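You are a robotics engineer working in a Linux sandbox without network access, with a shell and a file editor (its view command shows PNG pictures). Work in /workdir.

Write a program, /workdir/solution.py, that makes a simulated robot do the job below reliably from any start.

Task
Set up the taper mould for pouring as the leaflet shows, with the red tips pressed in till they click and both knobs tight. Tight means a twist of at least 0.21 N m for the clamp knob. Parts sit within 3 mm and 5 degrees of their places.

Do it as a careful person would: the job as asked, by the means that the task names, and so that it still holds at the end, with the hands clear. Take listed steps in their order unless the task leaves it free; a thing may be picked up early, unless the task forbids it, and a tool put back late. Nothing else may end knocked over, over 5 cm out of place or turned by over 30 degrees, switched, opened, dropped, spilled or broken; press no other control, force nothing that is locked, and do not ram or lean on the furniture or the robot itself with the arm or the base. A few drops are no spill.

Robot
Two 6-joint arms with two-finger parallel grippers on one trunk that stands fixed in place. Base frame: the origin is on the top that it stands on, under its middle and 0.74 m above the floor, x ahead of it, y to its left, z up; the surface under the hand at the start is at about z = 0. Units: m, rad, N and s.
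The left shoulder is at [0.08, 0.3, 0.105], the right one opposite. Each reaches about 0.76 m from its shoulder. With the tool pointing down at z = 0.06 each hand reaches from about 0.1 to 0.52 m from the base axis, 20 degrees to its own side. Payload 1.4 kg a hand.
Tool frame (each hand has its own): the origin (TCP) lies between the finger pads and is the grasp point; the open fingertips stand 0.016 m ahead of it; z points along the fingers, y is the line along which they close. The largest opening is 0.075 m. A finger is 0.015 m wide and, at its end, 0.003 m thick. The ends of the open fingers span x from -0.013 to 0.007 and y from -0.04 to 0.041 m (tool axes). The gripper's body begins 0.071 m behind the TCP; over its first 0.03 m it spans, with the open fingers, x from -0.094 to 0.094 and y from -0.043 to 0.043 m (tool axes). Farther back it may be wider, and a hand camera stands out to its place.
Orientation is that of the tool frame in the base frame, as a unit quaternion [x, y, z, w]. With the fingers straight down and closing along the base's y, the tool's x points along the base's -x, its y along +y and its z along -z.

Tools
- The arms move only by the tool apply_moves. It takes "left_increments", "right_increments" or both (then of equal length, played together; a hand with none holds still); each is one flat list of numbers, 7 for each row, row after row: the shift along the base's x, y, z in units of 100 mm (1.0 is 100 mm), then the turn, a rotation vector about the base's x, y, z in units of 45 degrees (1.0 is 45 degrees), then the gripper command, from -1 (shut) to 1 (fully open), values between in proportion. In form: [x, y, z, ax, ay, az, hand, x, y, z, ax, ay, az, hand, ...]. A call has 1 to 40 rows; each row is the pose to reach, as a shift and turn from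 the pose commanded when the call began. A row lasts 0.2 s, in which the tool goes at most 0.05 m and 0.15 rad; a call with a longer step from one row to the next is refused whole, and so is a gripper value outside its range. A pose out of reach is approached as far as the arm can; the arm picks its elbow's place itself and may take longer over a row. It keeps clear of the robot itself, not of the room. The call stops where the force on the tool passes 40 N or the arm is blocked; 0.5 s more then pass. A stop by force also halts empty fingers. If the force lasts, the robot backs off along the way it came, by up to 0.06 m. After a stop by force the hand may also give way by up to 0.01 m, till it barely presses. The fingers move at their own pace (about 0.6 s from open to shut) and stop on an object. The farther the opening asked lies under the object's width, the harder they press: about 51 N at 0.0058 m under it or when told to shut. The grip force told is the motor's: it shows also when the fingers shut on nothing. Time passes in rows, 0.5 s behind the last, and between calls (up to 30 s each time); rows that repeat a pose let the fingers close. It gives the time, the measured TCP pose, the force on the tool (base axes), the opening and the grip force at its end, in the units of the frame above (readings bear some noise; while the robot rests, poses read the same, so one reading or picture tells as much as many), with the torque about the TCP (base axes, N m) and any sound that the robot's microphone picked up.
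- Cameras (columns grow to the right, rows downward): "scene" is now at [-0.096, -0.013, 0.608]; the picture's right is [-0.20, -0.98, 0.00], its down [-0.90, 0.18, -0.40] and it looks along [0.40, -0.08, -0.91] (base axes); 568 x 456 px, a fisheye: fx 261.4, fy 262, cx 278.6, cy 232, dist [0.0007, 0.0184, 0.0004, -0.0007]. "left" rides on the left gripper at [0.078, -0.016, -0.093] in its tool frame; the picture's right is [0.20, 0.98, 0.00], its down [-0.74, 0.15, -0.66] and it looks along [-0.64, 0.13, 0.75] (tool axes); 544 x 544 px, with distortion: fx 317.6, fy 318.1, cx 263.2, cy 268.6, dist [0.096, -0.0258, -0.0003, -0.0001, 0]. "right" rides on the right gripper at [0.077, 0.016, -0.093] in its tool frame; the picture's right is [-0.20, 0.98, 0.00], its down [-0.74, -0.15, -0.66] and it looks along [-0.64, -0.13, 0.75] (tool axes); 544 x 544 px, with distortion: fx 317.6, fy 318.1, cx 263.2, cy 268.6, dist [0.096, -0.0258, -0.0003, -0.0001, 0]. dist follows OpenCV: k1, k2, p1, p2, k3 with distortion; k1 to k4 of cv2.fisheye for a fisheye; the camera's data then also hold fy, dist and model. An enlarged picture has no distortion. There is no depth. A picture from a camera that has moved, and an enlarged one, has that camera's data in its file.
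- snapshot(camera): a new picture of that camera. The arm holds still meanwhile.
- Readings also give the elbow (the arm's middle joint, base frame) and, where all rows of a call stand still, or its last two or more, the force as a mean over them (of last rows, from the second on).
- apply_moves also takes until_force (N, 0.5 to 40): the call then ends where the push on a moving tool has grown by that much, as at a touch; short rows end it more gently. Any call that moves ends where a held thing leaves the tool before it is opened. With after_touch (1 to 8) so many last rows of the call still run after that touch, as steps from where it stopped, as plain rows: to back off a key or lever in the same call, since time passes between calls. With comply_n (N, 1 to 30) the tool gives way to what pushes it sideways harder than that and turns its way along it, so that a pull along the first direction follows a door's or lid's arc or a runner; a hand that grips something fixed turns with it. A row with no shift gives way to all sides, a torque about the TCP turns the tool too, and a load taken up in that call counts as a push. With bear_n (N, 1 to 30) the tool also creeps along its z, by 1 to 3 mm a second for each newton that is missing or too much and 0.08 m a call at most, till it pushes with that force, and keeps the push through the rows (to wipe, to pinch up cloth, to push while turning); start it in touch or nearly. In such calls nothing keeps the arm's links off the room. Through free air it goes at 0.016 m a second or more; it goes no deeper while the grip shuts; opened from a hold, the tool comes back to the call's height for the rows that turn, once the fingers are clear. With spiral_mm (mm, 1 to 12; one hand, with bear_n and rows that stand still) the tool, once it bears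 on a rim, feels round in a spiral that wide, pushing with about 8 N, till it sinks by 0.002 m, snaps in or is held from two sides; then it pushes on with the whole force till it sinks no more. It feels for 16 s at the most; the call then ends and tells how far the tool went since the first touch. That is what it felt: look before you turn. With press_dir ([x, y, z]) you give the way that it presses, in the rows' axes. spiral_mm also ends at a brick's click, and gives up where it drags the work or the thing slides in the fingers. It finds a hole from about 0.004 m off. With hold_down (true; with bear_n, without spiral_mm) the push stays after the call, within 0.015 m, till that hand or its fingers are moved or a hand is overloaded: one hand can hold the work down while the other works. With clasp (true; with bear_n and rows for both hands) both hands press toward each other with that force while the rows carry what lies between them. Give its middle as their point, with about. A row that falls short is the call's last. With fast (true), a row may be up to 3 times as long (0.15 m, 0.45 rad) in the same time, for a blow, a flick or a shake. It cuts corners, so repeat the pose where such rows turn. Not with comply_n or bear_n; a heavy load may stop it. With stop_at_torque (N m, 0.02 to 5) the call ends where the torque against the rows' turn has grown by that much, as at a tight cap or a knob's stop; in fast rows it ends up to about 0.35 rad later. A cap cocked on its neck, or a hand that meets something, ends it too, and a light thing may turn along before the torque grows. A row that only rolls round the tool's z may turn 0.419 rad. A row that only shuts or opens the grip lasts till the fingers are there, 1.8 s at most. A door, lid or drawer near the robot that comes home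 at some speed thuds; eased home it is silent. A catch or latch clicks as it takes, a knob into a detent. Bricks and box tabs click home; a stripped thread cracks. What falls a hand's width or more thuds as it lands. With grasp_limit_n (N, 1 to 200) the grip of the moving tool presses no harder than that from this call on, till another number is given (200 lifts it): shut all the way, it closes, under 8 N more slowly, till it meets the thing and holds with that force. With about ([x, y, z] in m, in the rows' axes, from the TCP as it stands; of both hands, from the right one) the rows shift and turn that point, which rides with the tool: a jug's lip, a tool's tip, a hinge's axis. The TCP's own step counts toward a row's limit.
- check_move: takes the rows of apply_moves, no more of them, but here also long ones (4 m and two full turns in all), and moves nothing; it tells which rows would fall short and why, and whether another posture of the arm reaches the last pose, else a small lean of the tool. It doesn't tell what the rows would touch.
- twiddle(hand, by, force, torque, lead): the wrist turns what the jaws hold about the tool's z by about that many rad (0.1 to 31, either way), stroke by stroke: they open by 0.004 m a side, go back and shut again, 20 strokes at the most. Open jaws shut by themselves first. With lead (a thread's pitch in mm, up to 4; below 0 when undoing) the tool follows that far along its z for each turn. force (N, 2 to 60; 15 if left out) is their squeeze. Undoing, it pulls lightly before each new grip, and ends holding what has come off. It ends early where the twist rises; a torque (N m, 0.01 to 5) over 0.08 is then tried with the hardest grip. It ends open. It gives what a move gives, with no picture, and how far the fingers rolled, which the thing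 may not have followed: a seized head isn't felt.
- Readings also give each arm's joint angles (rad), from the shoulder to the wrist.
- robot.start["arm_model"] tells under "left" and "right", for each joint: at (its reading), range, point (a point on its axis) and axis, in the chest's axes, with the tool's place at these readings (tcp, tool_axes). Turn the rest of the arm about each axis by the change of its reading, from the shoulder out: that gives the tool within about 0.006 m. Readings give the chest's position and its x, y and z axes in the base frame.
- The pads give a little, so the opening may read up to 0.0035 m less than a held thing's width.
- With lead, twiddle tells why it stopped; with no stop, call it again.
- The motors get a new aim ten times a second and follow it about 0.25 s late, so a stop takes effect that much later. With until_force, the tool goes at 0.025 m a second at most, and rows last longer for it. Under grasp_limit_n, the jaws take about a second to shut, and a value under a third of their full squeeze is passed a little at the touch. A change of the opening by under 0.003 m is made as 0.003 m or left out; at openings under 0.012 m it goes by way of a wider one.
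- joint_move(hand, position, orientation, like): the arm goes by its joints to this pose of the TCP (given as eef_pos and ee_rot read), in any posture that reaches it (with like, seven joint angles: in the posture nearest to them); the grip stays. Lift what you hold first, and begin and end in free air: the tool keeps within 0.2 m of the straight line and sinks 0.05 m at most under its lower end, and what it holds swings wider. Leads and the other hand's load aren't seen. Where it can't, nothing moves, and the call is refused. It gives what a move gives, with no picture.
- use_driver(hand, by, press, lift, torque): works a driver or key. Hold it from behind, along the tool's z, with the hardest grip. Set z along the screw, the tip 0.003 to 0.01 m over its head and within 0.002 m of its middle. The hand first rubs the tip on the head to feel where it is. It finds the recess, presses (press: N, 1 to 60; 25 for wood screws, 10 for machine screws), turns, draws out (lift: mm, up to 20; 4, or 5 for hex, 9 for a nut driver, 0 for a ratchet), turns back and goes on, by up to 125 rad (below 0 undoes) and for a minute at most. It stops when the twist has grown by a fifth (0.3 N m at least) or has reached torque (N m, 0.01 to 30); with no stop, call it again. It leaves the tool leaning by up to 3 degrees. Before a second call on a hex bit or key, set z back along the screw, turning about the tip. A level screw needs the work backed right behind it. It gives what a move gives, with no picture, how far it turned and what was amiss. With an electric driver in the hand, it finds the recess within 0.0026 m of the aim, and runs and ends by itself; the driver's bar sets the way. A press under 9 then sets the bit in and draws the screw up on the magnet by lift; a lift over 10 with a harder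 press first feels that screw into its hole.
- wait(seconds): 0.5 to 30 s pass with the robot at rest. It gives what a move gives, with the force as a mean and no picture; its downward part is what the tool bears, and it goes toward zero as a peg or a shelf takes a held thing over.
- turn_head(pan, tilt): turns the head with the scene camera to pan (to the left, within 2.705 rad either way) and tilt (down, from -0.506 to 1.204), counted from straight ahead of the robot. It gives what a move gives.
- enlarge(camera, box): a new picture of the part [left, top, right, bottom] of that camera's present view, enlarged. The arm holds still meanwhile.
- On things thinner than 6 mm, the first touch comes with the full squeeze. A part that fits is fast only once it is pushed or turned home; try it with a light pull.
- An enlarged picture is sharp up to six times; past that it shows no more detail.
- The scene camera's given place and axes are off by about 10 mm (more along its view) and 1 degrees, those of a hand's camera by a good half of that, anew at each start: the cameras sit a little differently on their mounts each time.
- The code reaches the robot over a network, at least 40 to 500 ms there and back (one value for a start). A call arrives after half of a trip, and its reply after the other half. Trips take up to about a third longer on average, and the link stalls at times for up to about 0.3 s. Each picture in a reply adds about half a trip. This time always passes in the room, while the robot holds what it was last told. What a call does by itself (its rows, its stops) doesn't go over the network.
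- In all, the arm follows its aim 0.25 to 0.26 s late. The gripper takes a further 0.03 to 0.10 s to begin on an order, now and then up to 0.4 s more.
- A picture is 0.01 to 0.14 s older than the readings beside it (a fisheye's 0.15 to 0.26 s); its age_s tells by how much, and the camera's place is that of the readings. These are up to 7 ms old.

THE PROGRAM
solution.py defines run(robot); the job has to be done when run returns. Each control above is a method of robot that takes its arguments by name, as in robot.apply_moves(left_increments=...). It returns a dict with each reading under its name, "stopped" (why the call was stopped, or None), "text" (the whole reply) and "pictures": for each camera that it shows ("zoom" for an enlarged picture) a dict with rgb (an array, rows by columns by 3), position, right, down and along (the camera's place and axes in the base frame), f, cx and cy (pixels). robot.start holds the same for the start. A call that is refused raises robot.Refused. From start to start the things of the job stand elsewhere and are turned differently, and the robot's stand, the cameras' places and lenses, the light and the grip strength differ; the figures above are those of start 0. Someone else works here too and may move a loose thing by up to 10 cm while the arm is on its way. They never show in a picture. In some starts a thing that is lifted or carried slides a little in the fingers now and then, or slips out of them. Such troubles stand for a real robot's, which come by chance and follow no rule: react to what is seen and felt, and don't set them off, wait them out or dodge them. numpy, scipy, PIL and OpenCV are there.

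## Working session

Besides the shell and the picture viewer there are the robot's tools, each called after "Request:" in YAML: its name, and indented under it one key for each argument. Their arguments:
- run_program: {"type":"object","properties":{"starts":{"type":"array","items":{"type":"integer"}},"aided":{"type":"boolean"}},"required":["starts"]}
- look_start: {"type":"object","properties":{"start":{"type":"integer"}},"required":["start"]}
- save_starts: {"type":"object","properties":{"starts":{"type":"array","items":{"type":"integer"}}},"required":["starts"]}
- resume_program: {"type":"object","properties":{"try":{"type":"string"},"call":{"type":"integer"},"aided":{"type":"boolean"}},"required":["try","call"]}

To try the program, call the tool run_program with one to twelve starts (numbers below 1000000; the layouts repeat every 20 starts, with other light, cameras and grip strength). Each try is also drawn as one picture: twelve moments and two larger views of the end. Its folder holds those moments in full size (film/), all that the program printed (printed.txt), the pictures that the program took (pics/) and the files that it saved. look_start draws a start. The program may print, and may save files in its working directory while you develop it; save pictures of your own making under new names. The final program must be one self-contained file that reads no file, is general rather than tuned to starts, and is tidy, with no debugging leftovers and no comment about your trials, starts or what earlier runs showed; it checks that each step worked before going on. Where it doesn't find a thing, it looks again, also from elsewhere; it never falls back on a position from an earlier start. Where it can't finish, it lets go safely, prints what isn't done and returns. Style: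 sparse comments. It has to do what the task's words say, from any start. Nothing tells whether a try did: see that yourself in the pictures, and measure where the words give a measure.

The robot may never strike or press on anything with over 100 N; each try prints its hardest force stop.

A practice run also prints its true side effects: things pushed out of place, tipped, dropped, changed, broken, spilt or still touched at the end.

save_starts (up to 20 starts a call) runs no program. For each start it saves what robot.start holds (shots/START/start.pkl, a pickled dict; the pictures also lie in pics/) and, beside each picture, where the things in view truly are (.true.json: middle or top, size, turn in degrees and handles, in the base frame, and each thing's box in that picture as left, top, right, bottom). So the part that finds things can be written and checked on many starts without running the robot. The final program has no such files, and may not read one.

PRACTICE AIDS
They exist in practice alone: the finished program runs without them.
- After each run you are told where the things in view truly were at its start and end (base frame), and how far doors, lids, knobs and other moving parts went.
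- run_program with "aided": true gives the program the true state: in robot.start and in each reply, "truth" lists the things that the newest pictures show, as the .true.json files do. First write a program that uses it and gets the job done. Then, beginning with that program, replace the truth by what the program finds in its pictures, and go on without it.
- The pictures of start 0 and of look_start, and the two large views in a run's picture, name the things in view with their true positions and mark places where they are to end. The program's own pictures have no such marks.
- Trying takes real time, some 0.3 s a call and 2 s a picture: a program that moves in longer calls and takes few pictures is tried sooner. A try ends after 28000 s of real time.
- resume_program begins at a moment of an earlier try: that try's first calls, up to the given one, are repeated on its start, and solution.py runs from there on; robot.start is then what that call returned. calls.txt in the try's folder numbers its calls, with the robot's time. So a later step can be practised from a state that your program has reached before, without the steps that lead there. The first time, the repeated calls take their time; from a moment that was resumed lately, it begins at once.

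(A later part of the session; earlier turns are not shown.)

Request:
run_program:
  starts: [120,122,124,128,130,132,133,134,135,136,137,139]
  aided: false

```text
start 120: the program ran to its end; ended at 1660 s after 1175 calls; force stops 0; side effects: none; picture: runs/041_start120/film.png
truly, at the start (base frame, m): mould base middle [0.249, -0.202, 0.068], turned -90.0 degrees; mould tube middle [0.33, 0.218, 0.06], turned -93.0 degrees; mould tube middle [0.327, 0.17, 0.06], turned -93.0 degrees; mould tube middle [0.325, 0.123, 0.06], turned -93.0 degrees; mould tube middle [0.323, 0.075, 0.06], turned -93.0 degrees; wick pin middle [0.263, -0.545, 0.085], turned -87.0 degrees; mould tube middle [0.32, 0.027, 0.06], turned -93.0 degrees; wick pin middle [0.265, -0.589, 0.085], turned -87.0 degrees; tube brace middle [0.441, -0.369, 0.017], turned -86.0 degrees; pouring trough middle [0.432, 0.024, 0.014], turned -96.0 degrees; wick bridge middle [0.357, -0.219, 0.006], turned -91.0 degrees; mould tip middle [0.309, 0.338, 0.012], turned 142.0 degrees; mould tip middle [0.219, 0.109, 0.012], turned -159.0 degrees; mould tip middle [0.081, 0.119, 0.012], turned -46.0 degrees; mould tip middle [0.141, -0.113, 0.012], turned 107.0 degrees; mould tip middle [0.131, 0.212, 0.012], turned 131.0 degrees
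truly, at the end (base frame, m): mould base middle [0.249, -0.202, 0.068], turned -90.0 degrees; mould tube middle [0.25, -0.122, 0.072], turned -92.0 degrees; wick pin middle [0.251, -0.122, 0.09], turned 43.0 degrees; mould tube middle [0.25, -0.162, 0.072], turned -83.0 degrees; wick pin middle [0.251, -0.161, 0.09], turned -17.0 degrees; mould tube middle [0.249, -0.202, 0.071], turned -83.0 degrees; wick pin middle [0.251, -0.202, 0.089], turned -67.0 degrees; mould tube middle [0.249, -0.242, 0.071], turned -114.0 degrees; wick pin middle [0.25, -0.282, 0.089], turned -28.0 degrees; mould tube middle [0.249, -0.282, 0.071], turned -63.0 degrees; wick pin middle [0.251, -0.242, 0.089], turned 32.0 degrees; tube brace middle [0.249, -0.202, 0.075], turned 90.0 degrees; pouring trough middle [0.25, -0.203, 0.129], turned -90.0 degrees; wick bridge middle [0.251, -0.202, 0.14], turned -90.0 degrees; mould tip middle [0.25, -0.122, 0.02], turned 146.0 degrees; mould tip middle [0.249, -0.202, 0.019], turned -149.0 degrees
Looking again: the pin can't be put in as it is held
The mould is set up.

start 122: the program ran to its end; ended at 1662 s after 1056 calls; force stops 0; side effects: none; picture: runs/041_start122/film.png
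truly, at the start (base frame, m): mould base middle [0.346, 0.062, 0.068], turned -92.0 degrees; mould tube middle [0.286, 0.485, 0.06], turned -67.0 degrees; wick pin middle [0.388, -0.159, 0.085], turned -86.0 degrees; mould tube middle [0.304, 0.441, 0.06], turned -67.0 degrees; wick pin middle [0.39, -0.204, 0.085], turned -86.0 degrees; mould tube middle [0.323, 0.396, 0.06], turned -67.0 degrees; wick pin middle [0.393, -0.249, 0.085], turned -86.0 degrees; mould tube middle [0.342, 0.352, 0.06], turned -67.0 degrees; wick pin middle [0.396, -0.294, 0.085], turned -86.0 degrees; mould tube middle [0.36, 0.308, 0.06], turned -67.0 degrees; wick pin middle [0.399, -0.339, 0.085], turned -86.0 degrees; tube brace middle [0.49, -0.14, 0.017], turned -89.0 degrees; pouring trough middle [0.484, 0.262, 0.014], turned -97.0 degrees; wick bridge middle [0.142, 0.125, 0.006], turned -22.0 degrees; mould tip middle [0.107, 0.476, 0.012], turned -177.0 degrees; mould tip middle [0.161, 0.35, 0.012], turned 57.0 degrees
truly, at the end (base frame, m): mould base middle [0.346, 0.062, 0.068], turned -92.0 degrees; mould tube middle [0.349, 0.142, 0.072], turned -178.0 degrees; wick pin middle [0.349, 0.142, 0.09], turned -87.0 degrees; mould tube middle [0.347, 0.102, 0.071], turned 132.0 degrees; wick pin middle [0.346, 0.102, 0.089], turned -27.0 degrees; mould tube middle [0.346, 0.062, 0.071], turned -108.0 degrees; wick pin middle [0.345, 0.062, 0.089], turned 3.0 degrees; mould tube middle [0.344, 0.022, 0.071], turned -117.0 degrees; wick pin middle [0.345, 0.022, 0.089], turned -7.0 degrees; mould tube middle [0.343, -0.017, 0.071], turned -167.0 degrees; wick pin middle [0.343, -0.017, 0.089], turned 4.0 degrees; tube brace middle [0.346, 0.062, 0.075], turned -92.0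 degrees; pouring trough middle [0.346, 0.062, 0.129], turned 88.0 degrees; wick bridge middle [0.346, 0.062, 0.14], turned -92.0 degrees; mould tip middle [0.346, 0.062, 0.019], turned -4.0 degrees; mould tip middle [0.343, -0.017, 0.019], turned 1.0 degrees
The mould is set up.

start 124: the program ran to its end; ended at 1808 s after 1023 calls; force stops 0; side effects: none; picture: runs/041_start124/film.png
truly, at the start (base frame, m): mould base middle [0.284, 0.054, 0.068], turned -88.0 degrees; mould tube middle [0.378, 0.469, 0.06], turned -85.0 degrees; wick pin middle [0.325, -0.166, 0.085], turned -73.0 degrees; mould tube middle [0.382, 0.421, 0.06], turned -85.0 degrees; wick pin middle [0.338, -0.209, 0.085], turned -73.0 degrees; mould tube middle [0.387, 0.373, 0.06], turned -85.0 degrees; wick pin middle [0.351, -0.252, 0.085], turned -73.0 degrees; mould tube middle [0.391, 0.325, 0.06], turned -85.0 degrees; wick pin middle [0.364, -0.295, 0.085], turned -73.0 degrees; mould tube middle [0.395, 0.277, 0.06], turned -85.0 degrees; wick pin middle [0.377, -0.338, 0.085], turned -73.0 degrees; tube brace middle [0.487, -0.082, 0.017], turned -86.0 degrees; pouring trough middle [0.469, 0.274, 0.014], turned -93.0 degrees; wick bridge middle [0.186, -0.097, 0.006], turned -90.0 degrees; mould tip middle [0.271, 0.572, 0.012], turned -65.0 degrees; mould tip middle [0.181, 0.173, 0.012], turned 161.0 degrees
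truly, at the end (base frame, m): mould base middle [0.284, 0.054, 0.068], turned -89.0 degrees; mould tube middle [0.282, 0.134, 0.072], turned 175.0 degrees; wick pin middle [0.282, 0.135, 0.09], turned -4.0 degrees; mould tube middle [0.283, 0.094, 0.071], turned 135.0 degrees; wick pin middle [0.283, 0.095, 0.089], turned -4.0 degrees; mould tube middle [0.284, 0.054, 0.071], turned 136.0 degrees; wick pin middle [0.284, 0.055, 0.089], turned -3.0 degrees; mould tube middle [0.285, 0.014, 0.071], turned -114.0 degrees; wick pin middle [0.285, 0.015, 0.089], turned 7.0 degrees; mould tube middle [0.286, -0.025, 0.071], turned -164.0 degrees; wick pin middle [0.286, -0.025, 0.089], turned 27.0 degrees; tube brace middle [0.284, 0.055, 0.075], turned -89.0 degrees; pouring trough middle [0.284, 0.054, 0.129], turned -89.0 degrees; wick bridge middle [0.284, 0.055, 0.14], turned -89.0 degrees; mould tip middle [0.282, 0.134, 0.02], turned -105.0 degrees; mould tip middle [0.285, 0.014, 0.019], turned 176.0 degrees
The mould is set up.

start 128: the program ran to its end; ended at 2093 s after 1123 calls; force stops 3, the hardest at 61 N; side effects: none; picture: runs/041_start128/film.png
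truly, at the start (base frame, m): mould base middle [0.335, 0.055, 0.068], turned -88.0 degrees; wick pin middle [0.335, -0.177, 0.085], turned -73.0 degrees; mould tube middle [0.389, 0.468, 0.06], turned -93.0 degrees; wick pin middle [0.348, -0.22, 0.085], turned -73.0 degrees; mould tube middle [0.387, 0.42, 0.06], turned -93.0 degrees; wick pin middle [0.361, -0.263, 0.085], turned -73.0 degrees; mould tube middle [0.385, 0.372, 0.06], turned -93.0 degrees; wick pin middle [0.375, -0.306, 0.085], turned -73.0 degrees; mould tube middle [0.383, 0.324, 0.06], turned -93.0 degrees; wick pin middle [0.388, -0.349, 0.085], turned -73.0 degrees; tube brace middle [0.475, -0.166, 0.017], turned -91.0 degrees; pouring trough middle [0.475, 0.232, 0.014], turned -92.0 degrees; wick bridge middle [0.143, 0.015, 0.006], turned -91.0 degrees; mould tip middle [0.484, 0.487, 0.012], turned 140.0 degrees; mould tip middle [0.304, 0.296, 0.012], turned 63.0 degrees; mould tip middle [0.18, 0.246, 0.012], turned 87.0 degrees
truly, at the end (base frame, m): mould base middle [0.335, 0.055, 0.068], turned -88.0 degrees; mould tube middle [0.332, 0.134, 0.072], turned 178.0 degrees; wick pin middle [0.333, 0.135, 0.09], turned -61.0 degrees; mould tube middle [0.334, 0.095, 0.071], turned 138.0 degrees; wick pin middle [0.334, 0.096, 0.089], turned -5.0 degrees; mould tube middle [0.335, 0.055, 0.071], turned 138.0 degrees; wick pin middle [0.336, 0.056, 0.089], turned 6.0 degrees; mould tube middle [0.338, 0.014, 0.071], turned 108.0 degrees; wick pin middle [0.338, 0.016, 0.089], turned 18.0 degrees; mould tube middle [0.339, -0.025, 0.071], turned -172.0 degrees; wick pin middle [0.339, -0.024, 0.089], turned 18.0 degrees; tube brace middle [0.335, 0.055, 0.075], turned -88.0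 degrees; pouring trough middle [0.336, 0.055, 0.129], turned -88.0 degrees; wick bridge middle [0.336, 0.055, 0.14], turned -88.0 degrees; mould tip middle [0.332, 0.134, 0.02], turned -131.0 degrees; mould tip middle [0.339, -0.025, 0.019], turned -35.0 degrees
Looking again: the tip doesn't go in
Looking again: the arm was stopped
The mould is set up.

start 130: the program ran to its end; ended at 1751 s after 1112 calls; force stops 1, the hardest at 40 N; side effects: none; picture: runs/041_start130/film.png
truly, at the start (base frame, m): mould base middle [0.256, 0.258, 0.068], turned -84.0 degrees; mould tube middle [0.278, 0.673, 0.06], turned -90.0 degrees; wick pin middle [0.192, 0.02, 0.085], turned -86.0 degrees; mould tube middle [0.278, 0.625, 0.06], turned -90.0 degrees; wick pin middle [0.195, -0.025, 0.085], turned -86.0 degrees; mould tube middle [0.278, 0.577, 0.06], turned -90.0 degrees; wick pin middle [0.198, -0.07, 0.085], turned -86.0 degrees; mould tube middle [0.278, 0.529, 0.06], turned -90.0 degrees; wick pin middle [0.201, -0.114, 0.085], turned -86.0 degrees; mould tube middle [0.278, 0.481, 0.06], turned -90.0 degrees; wick pin middle [0.204, -0.159, 0.085], turned -86.0 degrees; tube brace middle [0.375, 0.071, 0.017], turned -91.0 degrees; pouring trough middle [0.381, 0.444, 0.014], turned -93.0 degrees; wick bridge middle [-0.026, 0.352, 0.006], turned 94.0 degrees; mould tip middle [0.178, 0.544, 0.012], turned 121.0 degrees; mould tip middle [0.113, 0.722, 0.012], turned -77.0 degrees
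truly, at the end (base frame, m): mould base middle [0.256, 0.258, 0.068], turned -84.0 degrees; mould tube middle [0.248, 0.338, 0.071], turned -110.0 degrees; wick pin middle [0.247, 0.339, 0.089], turned 5.0 degrees; mould tube middle [0.252, 0.298, 0.071], turned 130.0 degrees; wick pin middle [0.264, 0.179, 0.09], turned -56.0 degrees; mould tube middle [0.256, 0.258, 0.071], turned 120.0 degrees; wick pin middle [0.251, 0.299, 0.089], turned 4.0 degrees; mould tube middle [0.26, 0.218, 0.071], turned 120.0 degrees; wick pin middle [0.256, 0.259, 0.089], turned -26.0 degrees; mould tube middle [0.264, 0.178, 0.072], turned 150.0 degrees; wick pin middle [0.26, 0.219, 0.089], turned -7.0 degrees; tube brace middle [0.256, 0.258, 0.075], turned -84.0 degrees; pouring trough middle [0.255, 0.258, 0.129], turned 96.0 degrees; wick bridge middle [0.255, 0.259, 0.14], turned -84.0 degrees; mould tip middle [0.26, 0.218, 0.02], turned -30.0 degrees; mould tip middle [0.247, 0.337, 0.019], turned 143.0 degrees
Looking again: the tip is not gripped
Looking again: the pin can't be put in as it is held
The mould is set up.

start 132: the program ran to its end; ended at 1800 s after 1273 calls; force stops 0; side effects: none; picture: runs/041_start132/film.png
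truly, at the start (base frame, m): mould base middle [0.285, 0.007, 0.068], turned -93.0 degrees; mould tube middle [0.391, 0.344, 0.06], turned -79.0 degrees; wick pin middle [0.303, -0.256, 0.085], turned -103.0 degrees; mould tube middle [0.4, 0.297, 0.06], turned -79.0 degrees; wick pin middle [0.282, -0.295, 0.085], turned -113.0 degrees; mould tube middle [0.409, 0.25, 0.06], turned -79.0 degrees; wick pin middle [0.261, -0.335, 0.085], turned -122.0 degrees; mould tube middle [0.418, 0.202, 0.06], turned -79.0 degrees; mould tube middle [0.427, 0.155, 0.06], turned -79.0 degrees; tube brace middle [0.489, -0.276, 0.017], turned -96.0 degrees; pouring trough middle [0.499, 0.154, 0.014], turned -92.0 degrees; wick bridge middle [0.414, -0.046, 0.006], turned -87.0 degrees; mould tip middle [0.119, 0.115, 0.012], turned -27.0 degrees; mould tip middle [0.243, 0.305, 0.012], turned 72.0 degrees; mould tip middle [0.232, 0.233, 0.012], turned 144.0 degrees; mould tip middle [0.102, 0.421, 0.012], turned -90.0 degrees
truly, at the end (base frame, m): mould base middle [0.284, 0.007, 0.068], turned -93.0 degrees; mould tube middle [0.289, 0.087, 0.072], turned -69.0 degrees; wick pin middle [0.29, 0.088, 0.09], turned -142.0 degrees; mould tube middle [0.287, 0.047, 0.071], turned -120.0 degrees; wick pin middle [0.288, 0.048, 0.089], turned -12.0 degrees; mould tube middle [0.285, 0.008, 0.071], turned -109.0 degrees; wick pin middle [0.285, 0.009, 0.089], turned -1.0 degrees; mould tube middle [0.282, -0.033, 0.071], turned -119.0 degrees; wick pin middle [0.283, -0.032, 0.089], turned 13.0 degrees; mould tube middle [0.28, -0.073, 0.071], turned -139.0 degrees; wick pin middle [0.281, -0.071, 0.089], turned 26.0 degrees; tube brace middle [0.285, 0.007, 0.075], turned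 -93.0 degrees; pouring trough middle [0.285, 0.007, 0.129], turned -93.0 degrees; wick bridge middle [0.286, 0.008, 0.14], turned -93.0 degrees; mould tip middle [0.282, -0.033, 0.019], turned -68.0 degrees; mould tip middle [0.289, 0.087, 0.02], turned -18.0 degrees
Stopped: the arm was stopped
The mould is set up.

start 133: the program ran to its end; ended at 2049 s after 1159 calls; force stops 0; side effects: none; picture: runs/041_start133/film.png
truly, at the start (base frame, m): mould base middle [0.275, 0.046, 0.068], turned -88.0 degrees; mould tube middle [0.394, 0.447, 0.06], turned -96.0 degrees; wick pin middle [0.365, -0.165, 0.085], turned -80.0 degrees; mould tube middle [0.389, 0.399, 0.06], turned -96.0 degrees; wick pin middle [0.373, -0.21, 0.085], turned -80.0 degrees; mould tube middle [0.384, 0.352, 0.06], turned -96.0 degrees; wick pin middle [0.381, -0.254, 0.085], turned -80.0 degrees; mould tube middle [0.379, 0.304, 0.06], turned -96.0 degrees; wick pin middle [0.39, -0.298, 0.085], turned -80.0 degrees; mould tube middle [0.374, 0.256, 0.06], turned -96.0 degrees; wick pin middle [0.398, -0.343, 0.085], turned -80.0 degrees; tube brace middle [0.48, -0.115, 0.017], turned -89.0 degrees; pouring trough middle [0.48, 0.254, 0.014], turned -85.0 degrees; wick bridge middle [0.393, 0.096, 0.006], turned 83.0 degrees; mould tip middle [0.228, 0.27, 0.012], turned 146.0 degrees; mould tip middle [0.167, 0.517, 0.012], turned -46.0 degrees
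truly, at the end (base frame, m): mould base middle [0.275, 0.046, 0.068], turned -88.0 degrees; mould tube middle [0.272, 0.126, 0.072], turned 174.0 degrees; wick pin middle [0.273, 0.131, 0.092], turned -2.0 degrees; mould tube middle [0.273, 0.086, 0.071], turned 134.0 degrees; wick pin middle [0.274, 0.091, 0.092], turned -4.0 degrees; mould tube middle [0.275, 0.046, 0.071], turned 134.0 degrees; wick pin middle [0.275, 0.05, 0.091], turned 1.0 degrees; mould tube middle [0.276, 0.006, 0.071], turned 134.0 degrees; wick pin middle [0.277, 0.011, 0.091], turned -2.0 degrees; mould tube middle [0.277, -0.034, 0.071], turned -175.0 degrees; wick pin middle [0.278, -0.03, 0.09], turned 9.0 degrees; tube brace middle [0.275, 0.047, 0.075], turned -88.0 degrees; pouring trough middle [0.275, 0.046, 0.129], turned -88.0 degrees; wick bridge middle [0.276, 0.052, 0.142], turned 92.0 degrees; mould tip middle [0.277, -0.034, 0.019], turned 8.0 degrees; mould tip middle [0.276, 0.006, 0.019], turned 173.0 degrees
Looking again: the pin doesn't go in
The mould is set up.

start 134: the program ran to its end; ended at 1728 s after 1031 calls; force stops 0; side effects: none; picture: runs/041_start134/film.png
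truly, at the start (base frame, m): mould base middle [0.318, 0.047, 0.068], turned -84.0 degrees; mould tube middle [0.392, 0.48, 0.06], turned -90.0 degrees; wick pin middle [0.362, -0.198, 0.085], turned -88.0 degrees; mould tube middle [0.392, 0.432, 0.06], turned -90.0 degrees; wick pin middle [0.363, -0.243, 0.085], turned -88.0 degrees; mould tube middle [0.392, 0.384, 0.06], turned -90.0 degrees; wick pin middle [0.364, -0.288, 0.085], turned -88.0 degrees; mould tube middle [0.392, 0.336, 0.06], turned -90.0 degrees; wick pin middle [0.366, -0.332, 0.085], turned -88.0 degrees; mould tube middle [0.391, 0.288, 0.06], turned -90.0 degrees; wick pin middle [0.367, -0.377, 0.085], turned -88.0 degrees; tube brace middle [0.483, -0.175, 0.017], turned -94.0 degrees; pouring trough middle [0.491, 0.226, 0.014], turned -89.0 degrees; wick bridge middle [0.408, 0.052, 0.006], turned -90.0 degrees; mould tip middle [0.293, 0.309, 0.012], turned 172.0 degrees; mould tip middle [0.201, 0.367, 0.012], turned 1.0 degrees
truly, at the end (base frame, m): mould base middle [0.318, 0.047, 0.068], turned -84.0 degrees; mould tube middle [0.31, 0.127, 0.072], turned 159.0 degrees; wick pin middle [0.311, 0.127, 0.09], turned -118.0 degrees; mould tube middle [0.314, 0.087, 0.071], turned 130.0 degrees; wick pin middle [0.315, 0.088, 0.089], turned -1.0 degrees; mould tube middle [0.319, 0.047, 0.071], turned 130.0 degrees; wick pin middle [0.319, 0.048, 0.089], turned -2.0 degrees; mould tube middle [0.322, 0.008, 0.071], turned 130.0 degrees; wick pin middle [0.323, 0.008, 0.089], turned 2.0 degrees; mould tube middle [0.326, -0.032, 0.071], turned -170.0 degrees; wick pin middle [0.327, -0.032, 0.089], turned 1.0 degrees; tube brace middle [0.318, 0.048, 0.075], turned -84.0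 degrees; pouring trough middle [0.319, 0.047, 0.129], turned -84.0 degrees; wick bridge middle [0.319, 0.048, 0.14], turned -84.0 degrees; mould tip middle [0.322, 0.008, 0.019], turned 151.0 degrees; mould tip middle [0.314, 0.087, 0.02], turned 78.0 degrees
The mould is set up.

start 135: the program crashed; ended at 2156 s after 1130 calls; force stops 0; side effects: mould pin is still touched; picture: runs/041_start135/film.png
truly, at the start (base frame, m): mould base middle [0.282, 0.065, 0.068], turned -87.0 degrees; mould tube middle [0.389, 0.476, 0.06], turned -89.0 degrees; wick pin middle [0.362, -0.208, 0.085], turned -100.0 degrees; mould tube middle [0.39, 0.428, 0.06], turned -89.0 degrees; wick pin middle [0.354, -0.252, 0.085], turned -100.0 degrees; mould tube middle [0.391, 0.38, 0.06], turned -89.0 degrees; wick pin middle [0.346, -0.296, 0.085], turned -100.0 degrees; mould tube middle [0.392, 0.332, 0.06], turned -89.0 degrees; wick pin middle [0.338, -0.341, 0.085], turned -100.0 degrees; mould tube middle [0.393, 0.284, 0.06], turned -89.0 degrees; wick pin middle [0.33, -0.385, 0.085], turned -100.0 degrees; tube brace middle [0.484, -0.153, 0.017], turned -94.0 degrees; pouring trough middle [0.483, 0.212, 0.014], turned -91.0 degrees; wick bridge middle [0.385, 0.108, 0.006], turned 75.0 degrees; mould tip middle [0.079, 0.435, 0.012], turned 152.0 degrees; mould tip middle [0.488, 0.564, 0.012], turned -86.0 degrees
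truly, at the end (base frame, m): mould base middle [0.282, 0.065, 0.068], turned -87.0 degrees; mould tube middle [0.277, 0.145, 0.072], turned 172.0 degrees; wick pin middle [0.278, 0.146, 0.09], turned -1.0 degrees; mould tube middle [0.279, 0.106, 0.071], turned 112.0 degrees; wick pin middle [0.28, 0.107, 0.089], turned 0.0 degrees; mould tube middle [0.282, 0.066, 0.071], turned 132.0 degrees; wick pin middle [0.283, 0.066, 0.089], turned 0.0 degrees; mould tube middle [0.284, 0.026, 0.071], turned 132.0 degrees; mould tube middle [0.287, -0.014, 0.071], turned -168.0 degrees; tube brace middle [0.282, 0.066, 0.075], turned -87.0 degrees; pouring trough middle [0.282, 0.065, 0.129], turned -87.0 degrees; wick bridge middle [0.283, 0.066, 0.14], turned 93.0 degrees; mould tip middle [0.279, 0.105, 0.02], turned -49.0 degrees; mould tip middle [0.287, -0.014, 0.019], turned -105.0 degrees; mould tip middle [0.284, 0.025, 0.019], turned 122.0 degrees; mould tip middle [0.277, 0.145, 0.02], turned -79.0 degrees
Looking again: the tip is not where it was
Looking again: the hand is stopped short of the knob
Looking again: the pin is not right down
Traceback (most recent call last):
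  File "solution.py", line 2308, in run
    stage()
    ~~~~~^^
  File "solution.py", line 2280, in assemble
    self.attempt(self.fit, kind)
    ~~~~~~~~~~~~^^^^^^^^^^^^^^^^
  File "solution.py", line 2261, in attempt
    action(*args)
    ~~~~~~^^^^^^^
  File "solution.py", line 2490, in fit
    return _fit(job, kind)
  File "solution.py", line 2224, in fit
    self.place(arm, guide, seat)
    ~~~~~~~~~~^^^^^^^^^^^^^^^^^^
  File "solution.py", line 2025, in place
    way = self.carry(arm, guide, seat, kind.ledge, kind.press)
  File "solution.py", line 1977, in carry
    room.travel(arm, arm.reach(way.tool(ledge + HOVER + 5 * MM)))
    ~~~~~~~~~~~^^^^^^^^^^^^^^^^^^^^^^^^^^^^^^^^^^^^^^^^^^^^^^^^^^
  File "solution.py", line 1237, in travel
    for n in noise] + turns * (hit > 0 and attempt == 0)
                      ~~~~~~^~~~~~~~~~~~~~~~~~~~~~~~~~~~
TypeError: can't multiply sequence by non-int of type 'numpy.bool'

start 136: the program ran to its end; ended at 1770 s after 1030 calls; force stops 0; side effects: none; picture: runs/041_start136/film.png
truly, at the start (base frame, m): mould base middle [0.342, 0.036, 0.068], turned -90.0 degrees; wick pin middle [0.377, -0.21, 0.085], turned -104.0 degrees; wick pin middle [0.366, -0.253, 0.085], turned -104.0 degrees; mould tube middle [0.344, 0.428, 0.06], turned -97.0 degrees; wick pin middle [0.355, -0.297, 0.085], turned -104.0 degrees; mould tube middle [0.337, 0.38, 0.06], turned -97.0 degrees; wick pin middle [0.344, -0.341, 0.085], turned -104.0 degrees; mould tube middle [0.331, 0.333, 0.06], turned -97.0 degrees; wick pin middle [0.333, -0.384, 0.085], turned -104.0 degrees; tube brace middle [0.472, -0.102, 0.017], turned -93.0 degrees; pouring trough middle [0.492, 0.249, 0.014], turned -94.0 degrees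; wick bridge middle [0.41, 0.183, 0.006], turned 90.0 degrees; mould tip middle [0.354, 0.253, 0.012], turned 164.0 degrees; mould tip middle [0.236, 0.151, 0.012], turned 103.0 degrees; mould tip middle [0.143, 0.079, 0.012], turned 154.0 degrees; mould tip middle [0.189, -0.01, 0.012], turned 77.0 degrees
truly, at the end (base frame, m): mould base middle [0.341, 0.035, 0.068], turned -90.0 degrees; mould tube middle [0.34, 0.115, 0.072], turned 163.0 degrees; wick pin middle [0.34, 0.116, 0.09], turned -134.0 degrees; mould tube middle [0.34, 0.075, 0.071], turned 113.0 degrees; wick pin middle [0.34, 0.077, 0.089], turned -15.0 degrees; mould tube middle [0.341, 0.035, 0.071], turned 113.0 degrees; wick pin middle [0.341, 0.036, 0.089], turned -4.0 degrees; mould tube middle [0.341, -0.005, 0.071], turned 113.0 degrees; wick pin middle [0.342, -0.003, 0.089], turned -5.0 degrees; mould tube middle [0.341, -0.044, 0.071], turned 173.0 degrees; wick pin middle [0.342, -0.043, 0.089], turned 6.0 degrees; tube brace middle [0.34, 0.036, 0.075], turned -90.0 degrees; pouring trough middle [0.341, 0.036, 0.129], turned -90.0 degrees; wick bridge middle [0.341, 0.036, 0.14], turned 91.0 degrees; mould tip middle [0.34, 0.115, 0.02], turned 154.0 degrees; mould tip middle [0.34, 0.075, 0.02], turned 105.0 degrees
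The mould is set up.

start 137: the program ran to its end; ended at 1807 s after 1321 calls; force stops 0; side effects: none; picture: runs/041_start137/film.png
truly, at the start (base frame, m): mould base middle [0.21, 0.078, 0.068], turned 109.0 degrees; mould tube middle [0.366, 0.427, 0.06], turned -92.0 degrees; wick pin middle [0.4, -0.198, 0.085], turned -70.0 degrees; mould tube middle [0.364, 0.379, 0.06], turned -92.0 degrees; wick pin middle [0.398, -0.244, 0.085], turned -107.0 degrees; mould tube middle [0.362, 0.331, 0.06], turned -92.0 degrees; wick pin middle [0.402, -0.289, 0.085], turned -89.0 degrees; mould tube middle [0.36, 0.283, 0.06], turned -92.0 degrees; wick pin middle [0.403, -0.334, 0.085], turned -89.0 degrees; mould tube middle [0.358, 0.235, 0.06], turned -92.0 degrees; wick pin middle [0.402, -0.38, 0.085], turned -89.0 degrees; tube brace middle [0.485, -0.163, 0.017], turned -94.0 degrees; pouring trough middle [0.469, 0.331, 0.014], turned 89.0 degrees; wick bridge middle [0.385, 0.005, 0.006], turned -104.0 degrees; mould tip middle [0.245, 0.577, 0.012], turned 40.0 degrees; mould tip middle [0.294, 0.355, 0.012], turned 15.0 degrees
truly, at the end (base frame, m): mould base middle [0.21, 0.078, 0.068], turned 109.0 degrees; mould tube middle [0.183, 0.154, 0.072], turned -172.0 degrees; wick pin middle [0.183, 0.154, 0.09], turned 30.0 degrees; mould tube middle [0.196, 0.116, 0.071], turned 148.0 degrees; wick pin middle [0.196, 0.117, 0.089], turned -15.0 degrees; mould tube middle [0.21, 0.079, 0.071], turned 137.0 degrees; wick pin middle [0.209, 0.079, 0.089], turned 28.0 degrees; mould tube middle [0.223, 0.041, 0.071], turned 137.0 degrees; wick pin middle [0.223, 0.041, 0.089], turned 32.0 degrees; mould tube middle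 [0.236, 0.003, 0.071], turned -142.0 degrees; wick pin middle [0.235, 0.004, 0.089], turned 30.0 degrees; tube brace middle [0.209, 0.079, 0.075], turned -71.0 degrees; pouring trough middle [0.21, 0.078, 0.129], turned -71.0 degrees; wick bridge middle [0.209, 0.079, 0.14], turned -71.0 degrees; mould tip middle [0.183, 0.154, 0.02], turned 29.0 degrees; mould tip middle [0.223, 0.041, 0.019], turned -145.0 degrees
The mould is set up.

start 139: the program ran to its end; ended at 1635 s after 1074 calls; force stops 0; side effects: none; picture: runs/041_start139/film.png
truly, at the start (base frame, m): mould base middle [0.323, 0.267, 0.068], turned -87.0 degrees; mould tube middle [0.378, 0.685, 0.06], turned -88.0 degrees; wick pin middle [0.341, 0.001, 0.085], turned -123.0 degrees; wick pin middle [0.317, -0.036, 0.085], turned -123.0 degrees; wick pin middle [0.292, -0.074, 0.085], turned -123.0 degrees; wick pin middle [0.268, -0.112, 0.085], turned -123.0 degrees; wick pin middle [0.243, -0.15, 0.085], turned -123.0 degrees; tube brace middle [0.475, 0.097, 0.017], turned -86.0 degrees; pouring trough middle [0.472, 0.445, 0.014], turned -87.0 degrees; wick bridge middle [0.407, 0.203, 0.006], turned -92.0 degrees; mould tip middle [0.247, 0.764, 0.012], turned -172.0 degrees; mould tip middle [0.109, 0.656, 0.012], turned 1.0 degrees; mould tip middle [0.264, 0.642, 0.012], turned -135.0 degrees; mould tip middle [0.051, 0.475, 0.012], turned -86.0 degrees; clamp knob middle [0.176, 0.251, 0.013], turned 23.0 degrees; clamp knob middle [0.125, 0.098, 0.013], turned 94.0 degrees
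truly, at the end (base frame, m): mould base middle [0.321, 0.267, 0.068], turned -88.0 degrees; mould tube middle [0.318, 0.347, 0.072], turned -119.0 degrees; wick pin middle [0.318, 0.347, 0.09], turned -54.0 degrees; mould tube middle [0.319, 0.307, 0.071], turned -98.0 degrees; wick pin middle [0.32, 0.307, 0.089], turned -64.0 degrees; mould tube middle [0.321, 0.267, 0.071], turned 142.0 degrees; wick pin middle [0.321, 0.267, 0.089], turned -55.0 degrees; mould tube middle [0.322, 0.227, 0.071], turned 132.0 degrees; wick pin middle [0.324, 0.227, 0.089], turned -54.0 degrees; mould tube middle [0.325, 0.187, 0.071], turned 162.0 degrees; wick pin middle [0.325, 0.187, 0.089], turned -64.0 degrees; tube brace middle [0.321, 0.267, 0.075], turned -88.0 degrees; pouring trough middle [0.321, 0.267, 0.129], turned 92.0 degrees; wick bridge middle [0.321, 0.267, 0.14], turned 92.0 degrees; mould tip middle [0.318, 0.347, 0.02], turned 46.0 degrees; mould tip middle [0.319, 0.307, 0.02], turned -140.0 degrees
Looking again: the bridge can't be put in as it is held
Looking again: the pin is not right down
The mould is set up.
```

```bash
cd /workdir && grep -n "list\|\] \*\|) \* (" src/*.py | grep -E "\] ?\* ?(\(|[a-z])|\) \* \(.*(is|>|<|not)" | grep -v "# dev" | cut -c1-210
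```

```text
src/1_geo.py:166:            points.append(points[-1] + link * (np.sin(a)[..., None] * out + np.cos(a)[..., None] * up))
src/1_geo.py:209:        return -(np.cross(axes[:, None], centres - points[:, None])[..., 2] * borne).sum(1)
src/1_geo.py:218:        links = points[..., LINKS[:, 0], :] + MM * (LINKS[:, 1:2] * along + LINKS[:, 2:3] * across)
src/2_parts.py:46:        P = (r - lobes * np.cos(8 * a))[:, None] * out + [x, 0, z]
src/2_parts.py:67:        found = [self.edges[self.edges["side"] * facing >= 0]]
src/2_parts.py:85:                leave = np.where(length(o + nearest[:, None] * d) < half[0] + grow, leave, -1)
src/2_parts.py:106:            steps = [np.linspace(-h, h, 2 + int(h / 0.012)) * (0.8 if drum and k < 2 else 1) for k, h in enumerate(half)]
src/3_vision.py:45:        g = (np.c_[normal, -(normal * p).sum(1)] * scale) @ M[:3, :3]
src/3_vision.py:52:        line, side = uv[:, None] + s[None, :, None] * normal[:, None], normal[:, None, ::-1] * [1.2, -1.2]
src/3_vision.py:67:            slope = self.slopes[0] * math.cos(k * math.pi / 6) + self.slopes[1] * math.sin(k * math.pi / 6)
src/3_vision.py:110:            trust = edges["weight"] * np.minimum(strength / 0.2, 1) * self.inside(uv)
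src/3_vision.py:123:        return (x, np.average(hits, weights=edges["weight"]), roots[:, None] * vectors.T,
src/3_vision.py:276:        return self.c + self.f * unit(P[..., :2]) * (r * (1 + self.k[0] * r ** 2 + self.k[1] * r ** 4))[..., None]
src/4_arm.py:121:        poses, self.told = [self.sent] * (self.opening != self.told) + poses, self.opening
src/4_arm.py:183:        return self.follow([self.reach(T) for T in poses + poses[-1:] * (2 if thrust else 0)], thrust)
src/4_arm.py:197:        return self.follow([self.posture()] * (1 + int(self.thrust / 8)), 0)
src/5_room.py:269:            s = marks[-1] * (s - 0.1 * np.sin(2 * math.pi * s))
src/6_find.py:141:        self.shunned += [at(body.T, body.kind.core)[:2]] * (body.parent is None)
src/6_find.py:153:        ground = (BASE.stand + 0.012) * (BASE.shape.distance(at(inv(base.T), [(x, y, 0.009)]))[0] < 0)
src/6_find.py:172:        places += [(spot, [flat(*spot[1:3], kind.stand, spot[3])] + self.rests(body, *spot[1:]) * (kind is not PIN)) for spot in spots]
src/7_job.py:30:    best, options, postures = [(math.inf, 0.0, [])] * len(tools), [], []
src/7_job.py:100:        self.end = np.array([0.9 * self.kind.corners[-1, 0] * self.kind.long, 0, 0])
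src/7_job.py:190:        for share, poses in [(0.4, []), (0.62, []), (0.82, []), (1.0, [])] + [(0.82, cone)] * rock:
src/7_job.py:392:            return np.array([at(T, hold)[1], T[1, 2], T[1, 0] * body.kind.long])
src/7_job.py:405:            view = room.look(camera, np.vstack(spots + [guide.corners()] * wide))
src/7_job.py:569:        places += [(None, T) for T in self.room.free_spots(body, PIN.rests[0] * (body.kind is PIN))[:50]]
src/7_job.py:604:        tilts = [tilt_of(body.T)] if body.lies() else [0.0] * (kind is not PIN)
src/7_job.py:612:                options += [(cost + onward, arm, G, spot)] * int(onward < limit)
src/7_job.py:626:            under = room.base.world() @ pose(TROUGH.seats[0] * (body.kind is BRIDGE))
```

```bash
cd /workdir/runs/041_start133 && n=$(grep -n "PLAN bridge" notes.txt | head -1 | cut -d: -f1); tail -n +$n notes.txt | grep -v "travel\|at grip" | head -75 | cut -c1-170
```

```text
[856 1594s] ==== PLAN bridge right cost 11.8 lean 30 0.0
[857 1596s]   anchored left True [-0.08 -0.55 -3.59] 
[860 1604s]   see#349 right bridge n=125 shown=0.91 share=0.84 chi=4 [0.6 0.1 0.3] [-0.  -0.1  0.1]
[860 1604s]   see#350 right bridge n=78 shown=0.57 share=0.69 chi=1 [ 0.1 -0.1 -0. ] [ 0.  -0.   0.1]
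[860 1604s]   see#351 right bridge n=102 shown=0.74 share=0.74 chi=3 [ 0.2  0.4 -0.1] [ 0.  -0.  -0.3]
[860 1604s]   see#352 right bridge n=138 shown=1.00 share=0.60 chi=3 [ 0.2  0.  -0.1] [ 0.  -0.   0.1]
[860 1604s]   see#353 right bridge n=138 shown=1.00 share=0.59 chi=12 [-39.8   0.   -0.1] [ 0.  -0.   0.1]
[860 1604s]   see#354 right bridge n=125 shown=0.91 share=0.83 chi=3 [ 0.1 -0.  -0.1] [ 0.  -0.   0.1]
[860 1604s]   alias bridge 0.83 68.2, 0.74 40.8
[860 1604s]     bridge [403.7  94.8   6. ] yaw 82.2 tilt 0.0 sd [0.5 0.4 0.1]
[862 1608s]   see#355 right bridge n=125 shown=0.91 share=0.77 chi=2 [ 0.  -0.1 -0. ] [0. 0. 0.]
[864 1611s]   see#356 right bridge n=124 shown=0.90 share=0.70 chi=2 [ 0.1  0.3 -0.1] [0.  0.  0.1]
[865 1613s] shut 15.5 36.0
[867 1614s]   see#357 right bridge n=88 shown=0.64 share=0.74 chi=1 [0.4 0.2 0.1] [ 0.1 -0.1 -0.4]
[867 1614s] in hand [-2.55 -0.13  1.07] [-0.12 -0.06 -0.28] gap 15.5
[870 1620s]   see#358 right base n=89 shown=0.20 share=0.88 chi=4 [-0.8  1.  -0. ] [0.1 0.2 0.1]
[870 1620s]   see#359 right trough n=67 shown=0.23 share=0.90 chi=1 [-0.2 -0.1 -0.2] [-0.  0.  0.]
[870 1620s]   see#360 right bridge n=90 shown=0.65 share=0.78 chi=2 [-0.  -0.1  0. ] [-0.  -0.  -0.1]
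[871 1620s]   see#361 right trough n=67 shown=0.23 share=0.92 chi=1 [-0.1 -0.  -0.1] [-0. -0.  0.]
[871 1620s]   see#362 right bridge n=89 shown=0.65 share=0.80 chi=1 [ 0.  -0.1  0. ] [ 0.  -0.  -0.1]
[872 1620s]   see#363 scene base n=735 shown=0.92 share=0.69 chi=1 [ 0. -0.  0.] [-0.   0.1 -0. ]
[872 1620s]   see#364 scene trough n=227 shown=0.67 share=0.92 chi=6 [-0.1 -0.1  0. ] [-0.1 -0.  -0.1]
[872 1620s]   see#365 scene bridge n=111 shown=0.80 share=0.78 chi=12 [-0.5 -0.3  0.3] [0.  0.1 0.1]
[872 1620s] hover [ 0.9  1.6 11.6] [0.7 0.9 0.1] F [1.5, 1.3, 0.5] Mz 0.0 gap 15.5 
[873 1623s]   land [ 2.6 -0.4  2.4] [ 0.1 -0.1  0.2] F [2.5, 3.9, 2.2] Mz -0.01 gap 15.5 
[875 1624s]   see#366 right bridge n=90 shown=0.65 share=0.84 chi=0 [ 0.1 -0.  -0. ] [-0.  -0.4 -0. ]
[875 1624s]   lower 0 [ 3.3 -0.4  0.8] [-0.3 -1.2  0.1] F [0.8, 2.5, 3.1] Mz -0.03 gap 15.5 
[877 1627s]   see#367 right bridge n=90 shown=0.65 share=0.80 chi=0 [ 0.  -0.1 -0. ] [-0.   0.1 -0.1]
[877 1627s]   lower 2 [ 3.3 -0.2  0.2] [-0.3 -0.9  0.2] F [-1.9, -0.8, 3.3] Mz -0.05 gap 15.5 
[879 1628s]   see#368 right base n=87 shown=0.20 share=0.90 chi=2 [-0.  -0.6 -0.4] [-0.  -0.   0.2]
[879 1628s]   see#369 right trough n=64 shown=0.23 share=0.93 chi=1 [-0.   0.  -0.1] [ 0.  -0.   0.1]
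[879 1628s]   see#370 right bridge n=91 shown=0.66 share=0.79 chi=0 [-0.1 -0.   0. ] [-0.1  0.2 -0.1]
[880 1628s]   see#371 right trough n=64 shown=0.23 share=0.92 chi=0 [-0. -0. -0.] [-0.  0.  0.]
[880 1628s]   see#372 right bridge n=91 shown=0.66 share=0.76 chi=0 [ 0. -0.  0.] [-0. -0. -0.]
[881 1628s]   see#373 scene base n=688 shown=0.86 share=0.65 chi=1 [-0. -0. -0.] [ 0.   0.  -0.1]
[881 1628s]   see#374 scene trough n=193 shown=0.57 share=0.91 chi=3 [-0.   0.  -0.1] [-0.1 -0.  -0.1]
[881 1628s]   see#375 scene bridge n=111 shown=0.80 share=0.79 chi=6 [-0.4 -0.2  0.1] [0.1 0.1 0. ]
[881 1628s] down [ 3.2 -0.4  1.2] [-0.3 -0.8  0. ] F [-1.1, -0.2, -1.6] Mz 0.02 gap 15.5 
[883 1633s]   see#376 right bridge n=116 shown=0.84 share=0.78 chi=1 [ 0.7  0.2 -0. ] [ 0.  -0.6 -0. ]
[883 1633s] released [ 3.8 -0.2  1.1] [-0.3 -1.4  0. ] F [-0.8, -0.1, -2.6] Mz -0.04 gap 23.5 
[883 1633s] SEATED bridge 
[885 1638s]   see#377 scene base n=887 shown=1.00 share=0.61 chi=1 [-0. -0. -0.] [ 0.  0. -0.]
[885 1638s]   see#378 scene base n=887 shown=1.00 share=0.61 chi=0 [ 0.  -0.1 -0. ] [-0.   0.  -0.1]
[886 1638s]   see#379 scene bridge n=138 shown=1.00 share=0.90 chi=19 [ 2.7 -0.3  2. ] [-0.2  0.2 -0.7]
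[886 1638s] INSPECT bridge True [ 2.61 -0.25  1.99] True
[886 1638s] ==== PLAN pin right cost 7.0 lean 54 0.08
[888 1643s]   see#380 right pin block n=251 shown=0.82 share=0.73 chi=9 [-0.2  1.9 -1.1] [ 0.6 -0.   0.1]
[888 1643s]   see#381 right pin n=61 shown=0.79 share=0.71 chi=4 [-1.3  1.6 -0.5] [-0.3  1.6 -0.1]
[888 1643s]   see#382 right pin n=61 shown=0.79 share=0.83 chi=3 [ 0.2 -0.2  0.3] [-0.9  1.3 -0. ]
[888 1643s]   see#383 right pin n=61 shown=0.79 share=0.88 chi=2 [ 0.4 -0.1  0.2] [-0.9  0.8 -0. ]
[888 1643s]   see#384 right pin n=55 shown=0.71 share=0.96 chi=5 [0.9 0.2 0.2] [-1.1  0.3  0. ]
[888 1643s]   see#385 right pin n=55 shown=0.71 share=0.93 chi=1 [0.2 0.  0.1] [-0.1 -0.  -0. ]
[888 1643s]     pin [ 371.3 -167.    85. ] yaw 99.8 tilt 1.2 sd [0.5 0.7 0.2]
[890 1647s]   see#386 right pin n=56 shown=0.74 share=0.80 chi=2 [ 0.1  0.2 -0.5] [ 0.  -0.1  0. ]
[892 1650s]   see#387 right pin n=56 shown=0.74 share=0.80 chi=2 [-0.3  0.2 -0.2] [ 0. -0. -0.]
[893 1652s] shut 12.7 40.7
[895 1655s]   see#388 right pin n=47 shown=0.62 share=0.89 chi=2 [ 0.6 -1.4 -0.2] [-0.2 -0.1 -0. ]
[895 1655s] in hand [ 1.35 -0.37  1.95] [-0.04  0.54 -0.19] gap 12.7
[898 1661s]   see#389 right pin n=46 shown=0.61 share=0.90 chi=1 [0.2 0.3 0. ] [ 0.3 -0.1  0. ]
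[899 1661s]   see#390 right pin n=47 shown=0.62 share=0.89 chi=0 [-0.  -0.1  0. ] [0. 0. 0.]
[900 1661s]   see#391 scene base n=806 shown=0.91 share=0.59 chi=2 [ 0.1 -0.1 -0. ] [ 0.   0.1 -0. ]
[900 1661s]   see#392 scene base n=805 shown=0.91 share=0.59 chi=0 [ 0.2 -0.3  0. ] [-0.   0.  -0.1]
[900 1661s]   see#393 scene bridge n=136 shown=0.99 share=0.83 chi=33 [ 2.8 -1.2  0.5] [ 0.  -0.2 -0.2]
[900 1661s]   see#394 scene pin n=46 shown=0.60 share=0.91 chi=26 [ 3.1  1.  -0.1] [ 1.9 -0.6  0.3]
[900 1661s] hover [  4.9   4.7 141.2] [ 2.6 -0.9  0.4] F [2.0, 2.4, 2.0] Mz 0.01 gap 12.7 
[901 1664s]   align [ -0.5   1.9 136.5] [ 0.5 -0.2 -0.2] F [0.5, 2.4, 2.3] Mz -0.05 gap 12.6 
[903 1668s]   align [  2.2  -1.2 136.8] [ 0.4 -0.4  0.1] F [2.4, 3.7, 3.4] Mz -0.03 gap 12.6 
[905 1671s]   align [ -2.1   0.8 136.2] [ 0.5 -0.1  0. ] F [0.3, 2.3, 2.2] Mz 0.0 gap 12.6 
[907 1675s]   land [  0.3  -2.  134.5] [-0.3  0.1 -0.1] F [1.8, 2.3, 4.6] Mz 0.03 gap 12.7 
[908 1676s]   lower 0 [  0.7  -2.1 134.3] [-0.4  0.1 -0.1] F [0.9, 2.1, 2.6] Mz 0.01 gap 12.6 
[910 1677s]   see#395 right pin n=45 shown=0.58 share=0.94 chi=1 [0.3 0.6 0.1] [ 0.1 -0.1  0. ]
[911 1677s]   see#396 right pin n=45 shown=0.58 share=0.94 chi=0 [0.1 0.2 0. ] [ 0.1 -0.   0. ]
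[912 1677s]   see#397 scene base n=803 shown=0.90 share=0.62 chi=4 [ 0.1 -0.1 -0.1] [ 0.   0.1 -0. ]
[912 1677s]   see#398 scene base n=802 shown=0.90 share=0.63 chi=1 [ 0.3 -0.5  0. ] [-0.1  0.  -0.1]
[912 1677s]   see#399 scene bridge n=135 shown=0.98 share=0.83 chi=25 [ 0.6 -0.2  0.2] [-0.  -0.1 -0.2]
```

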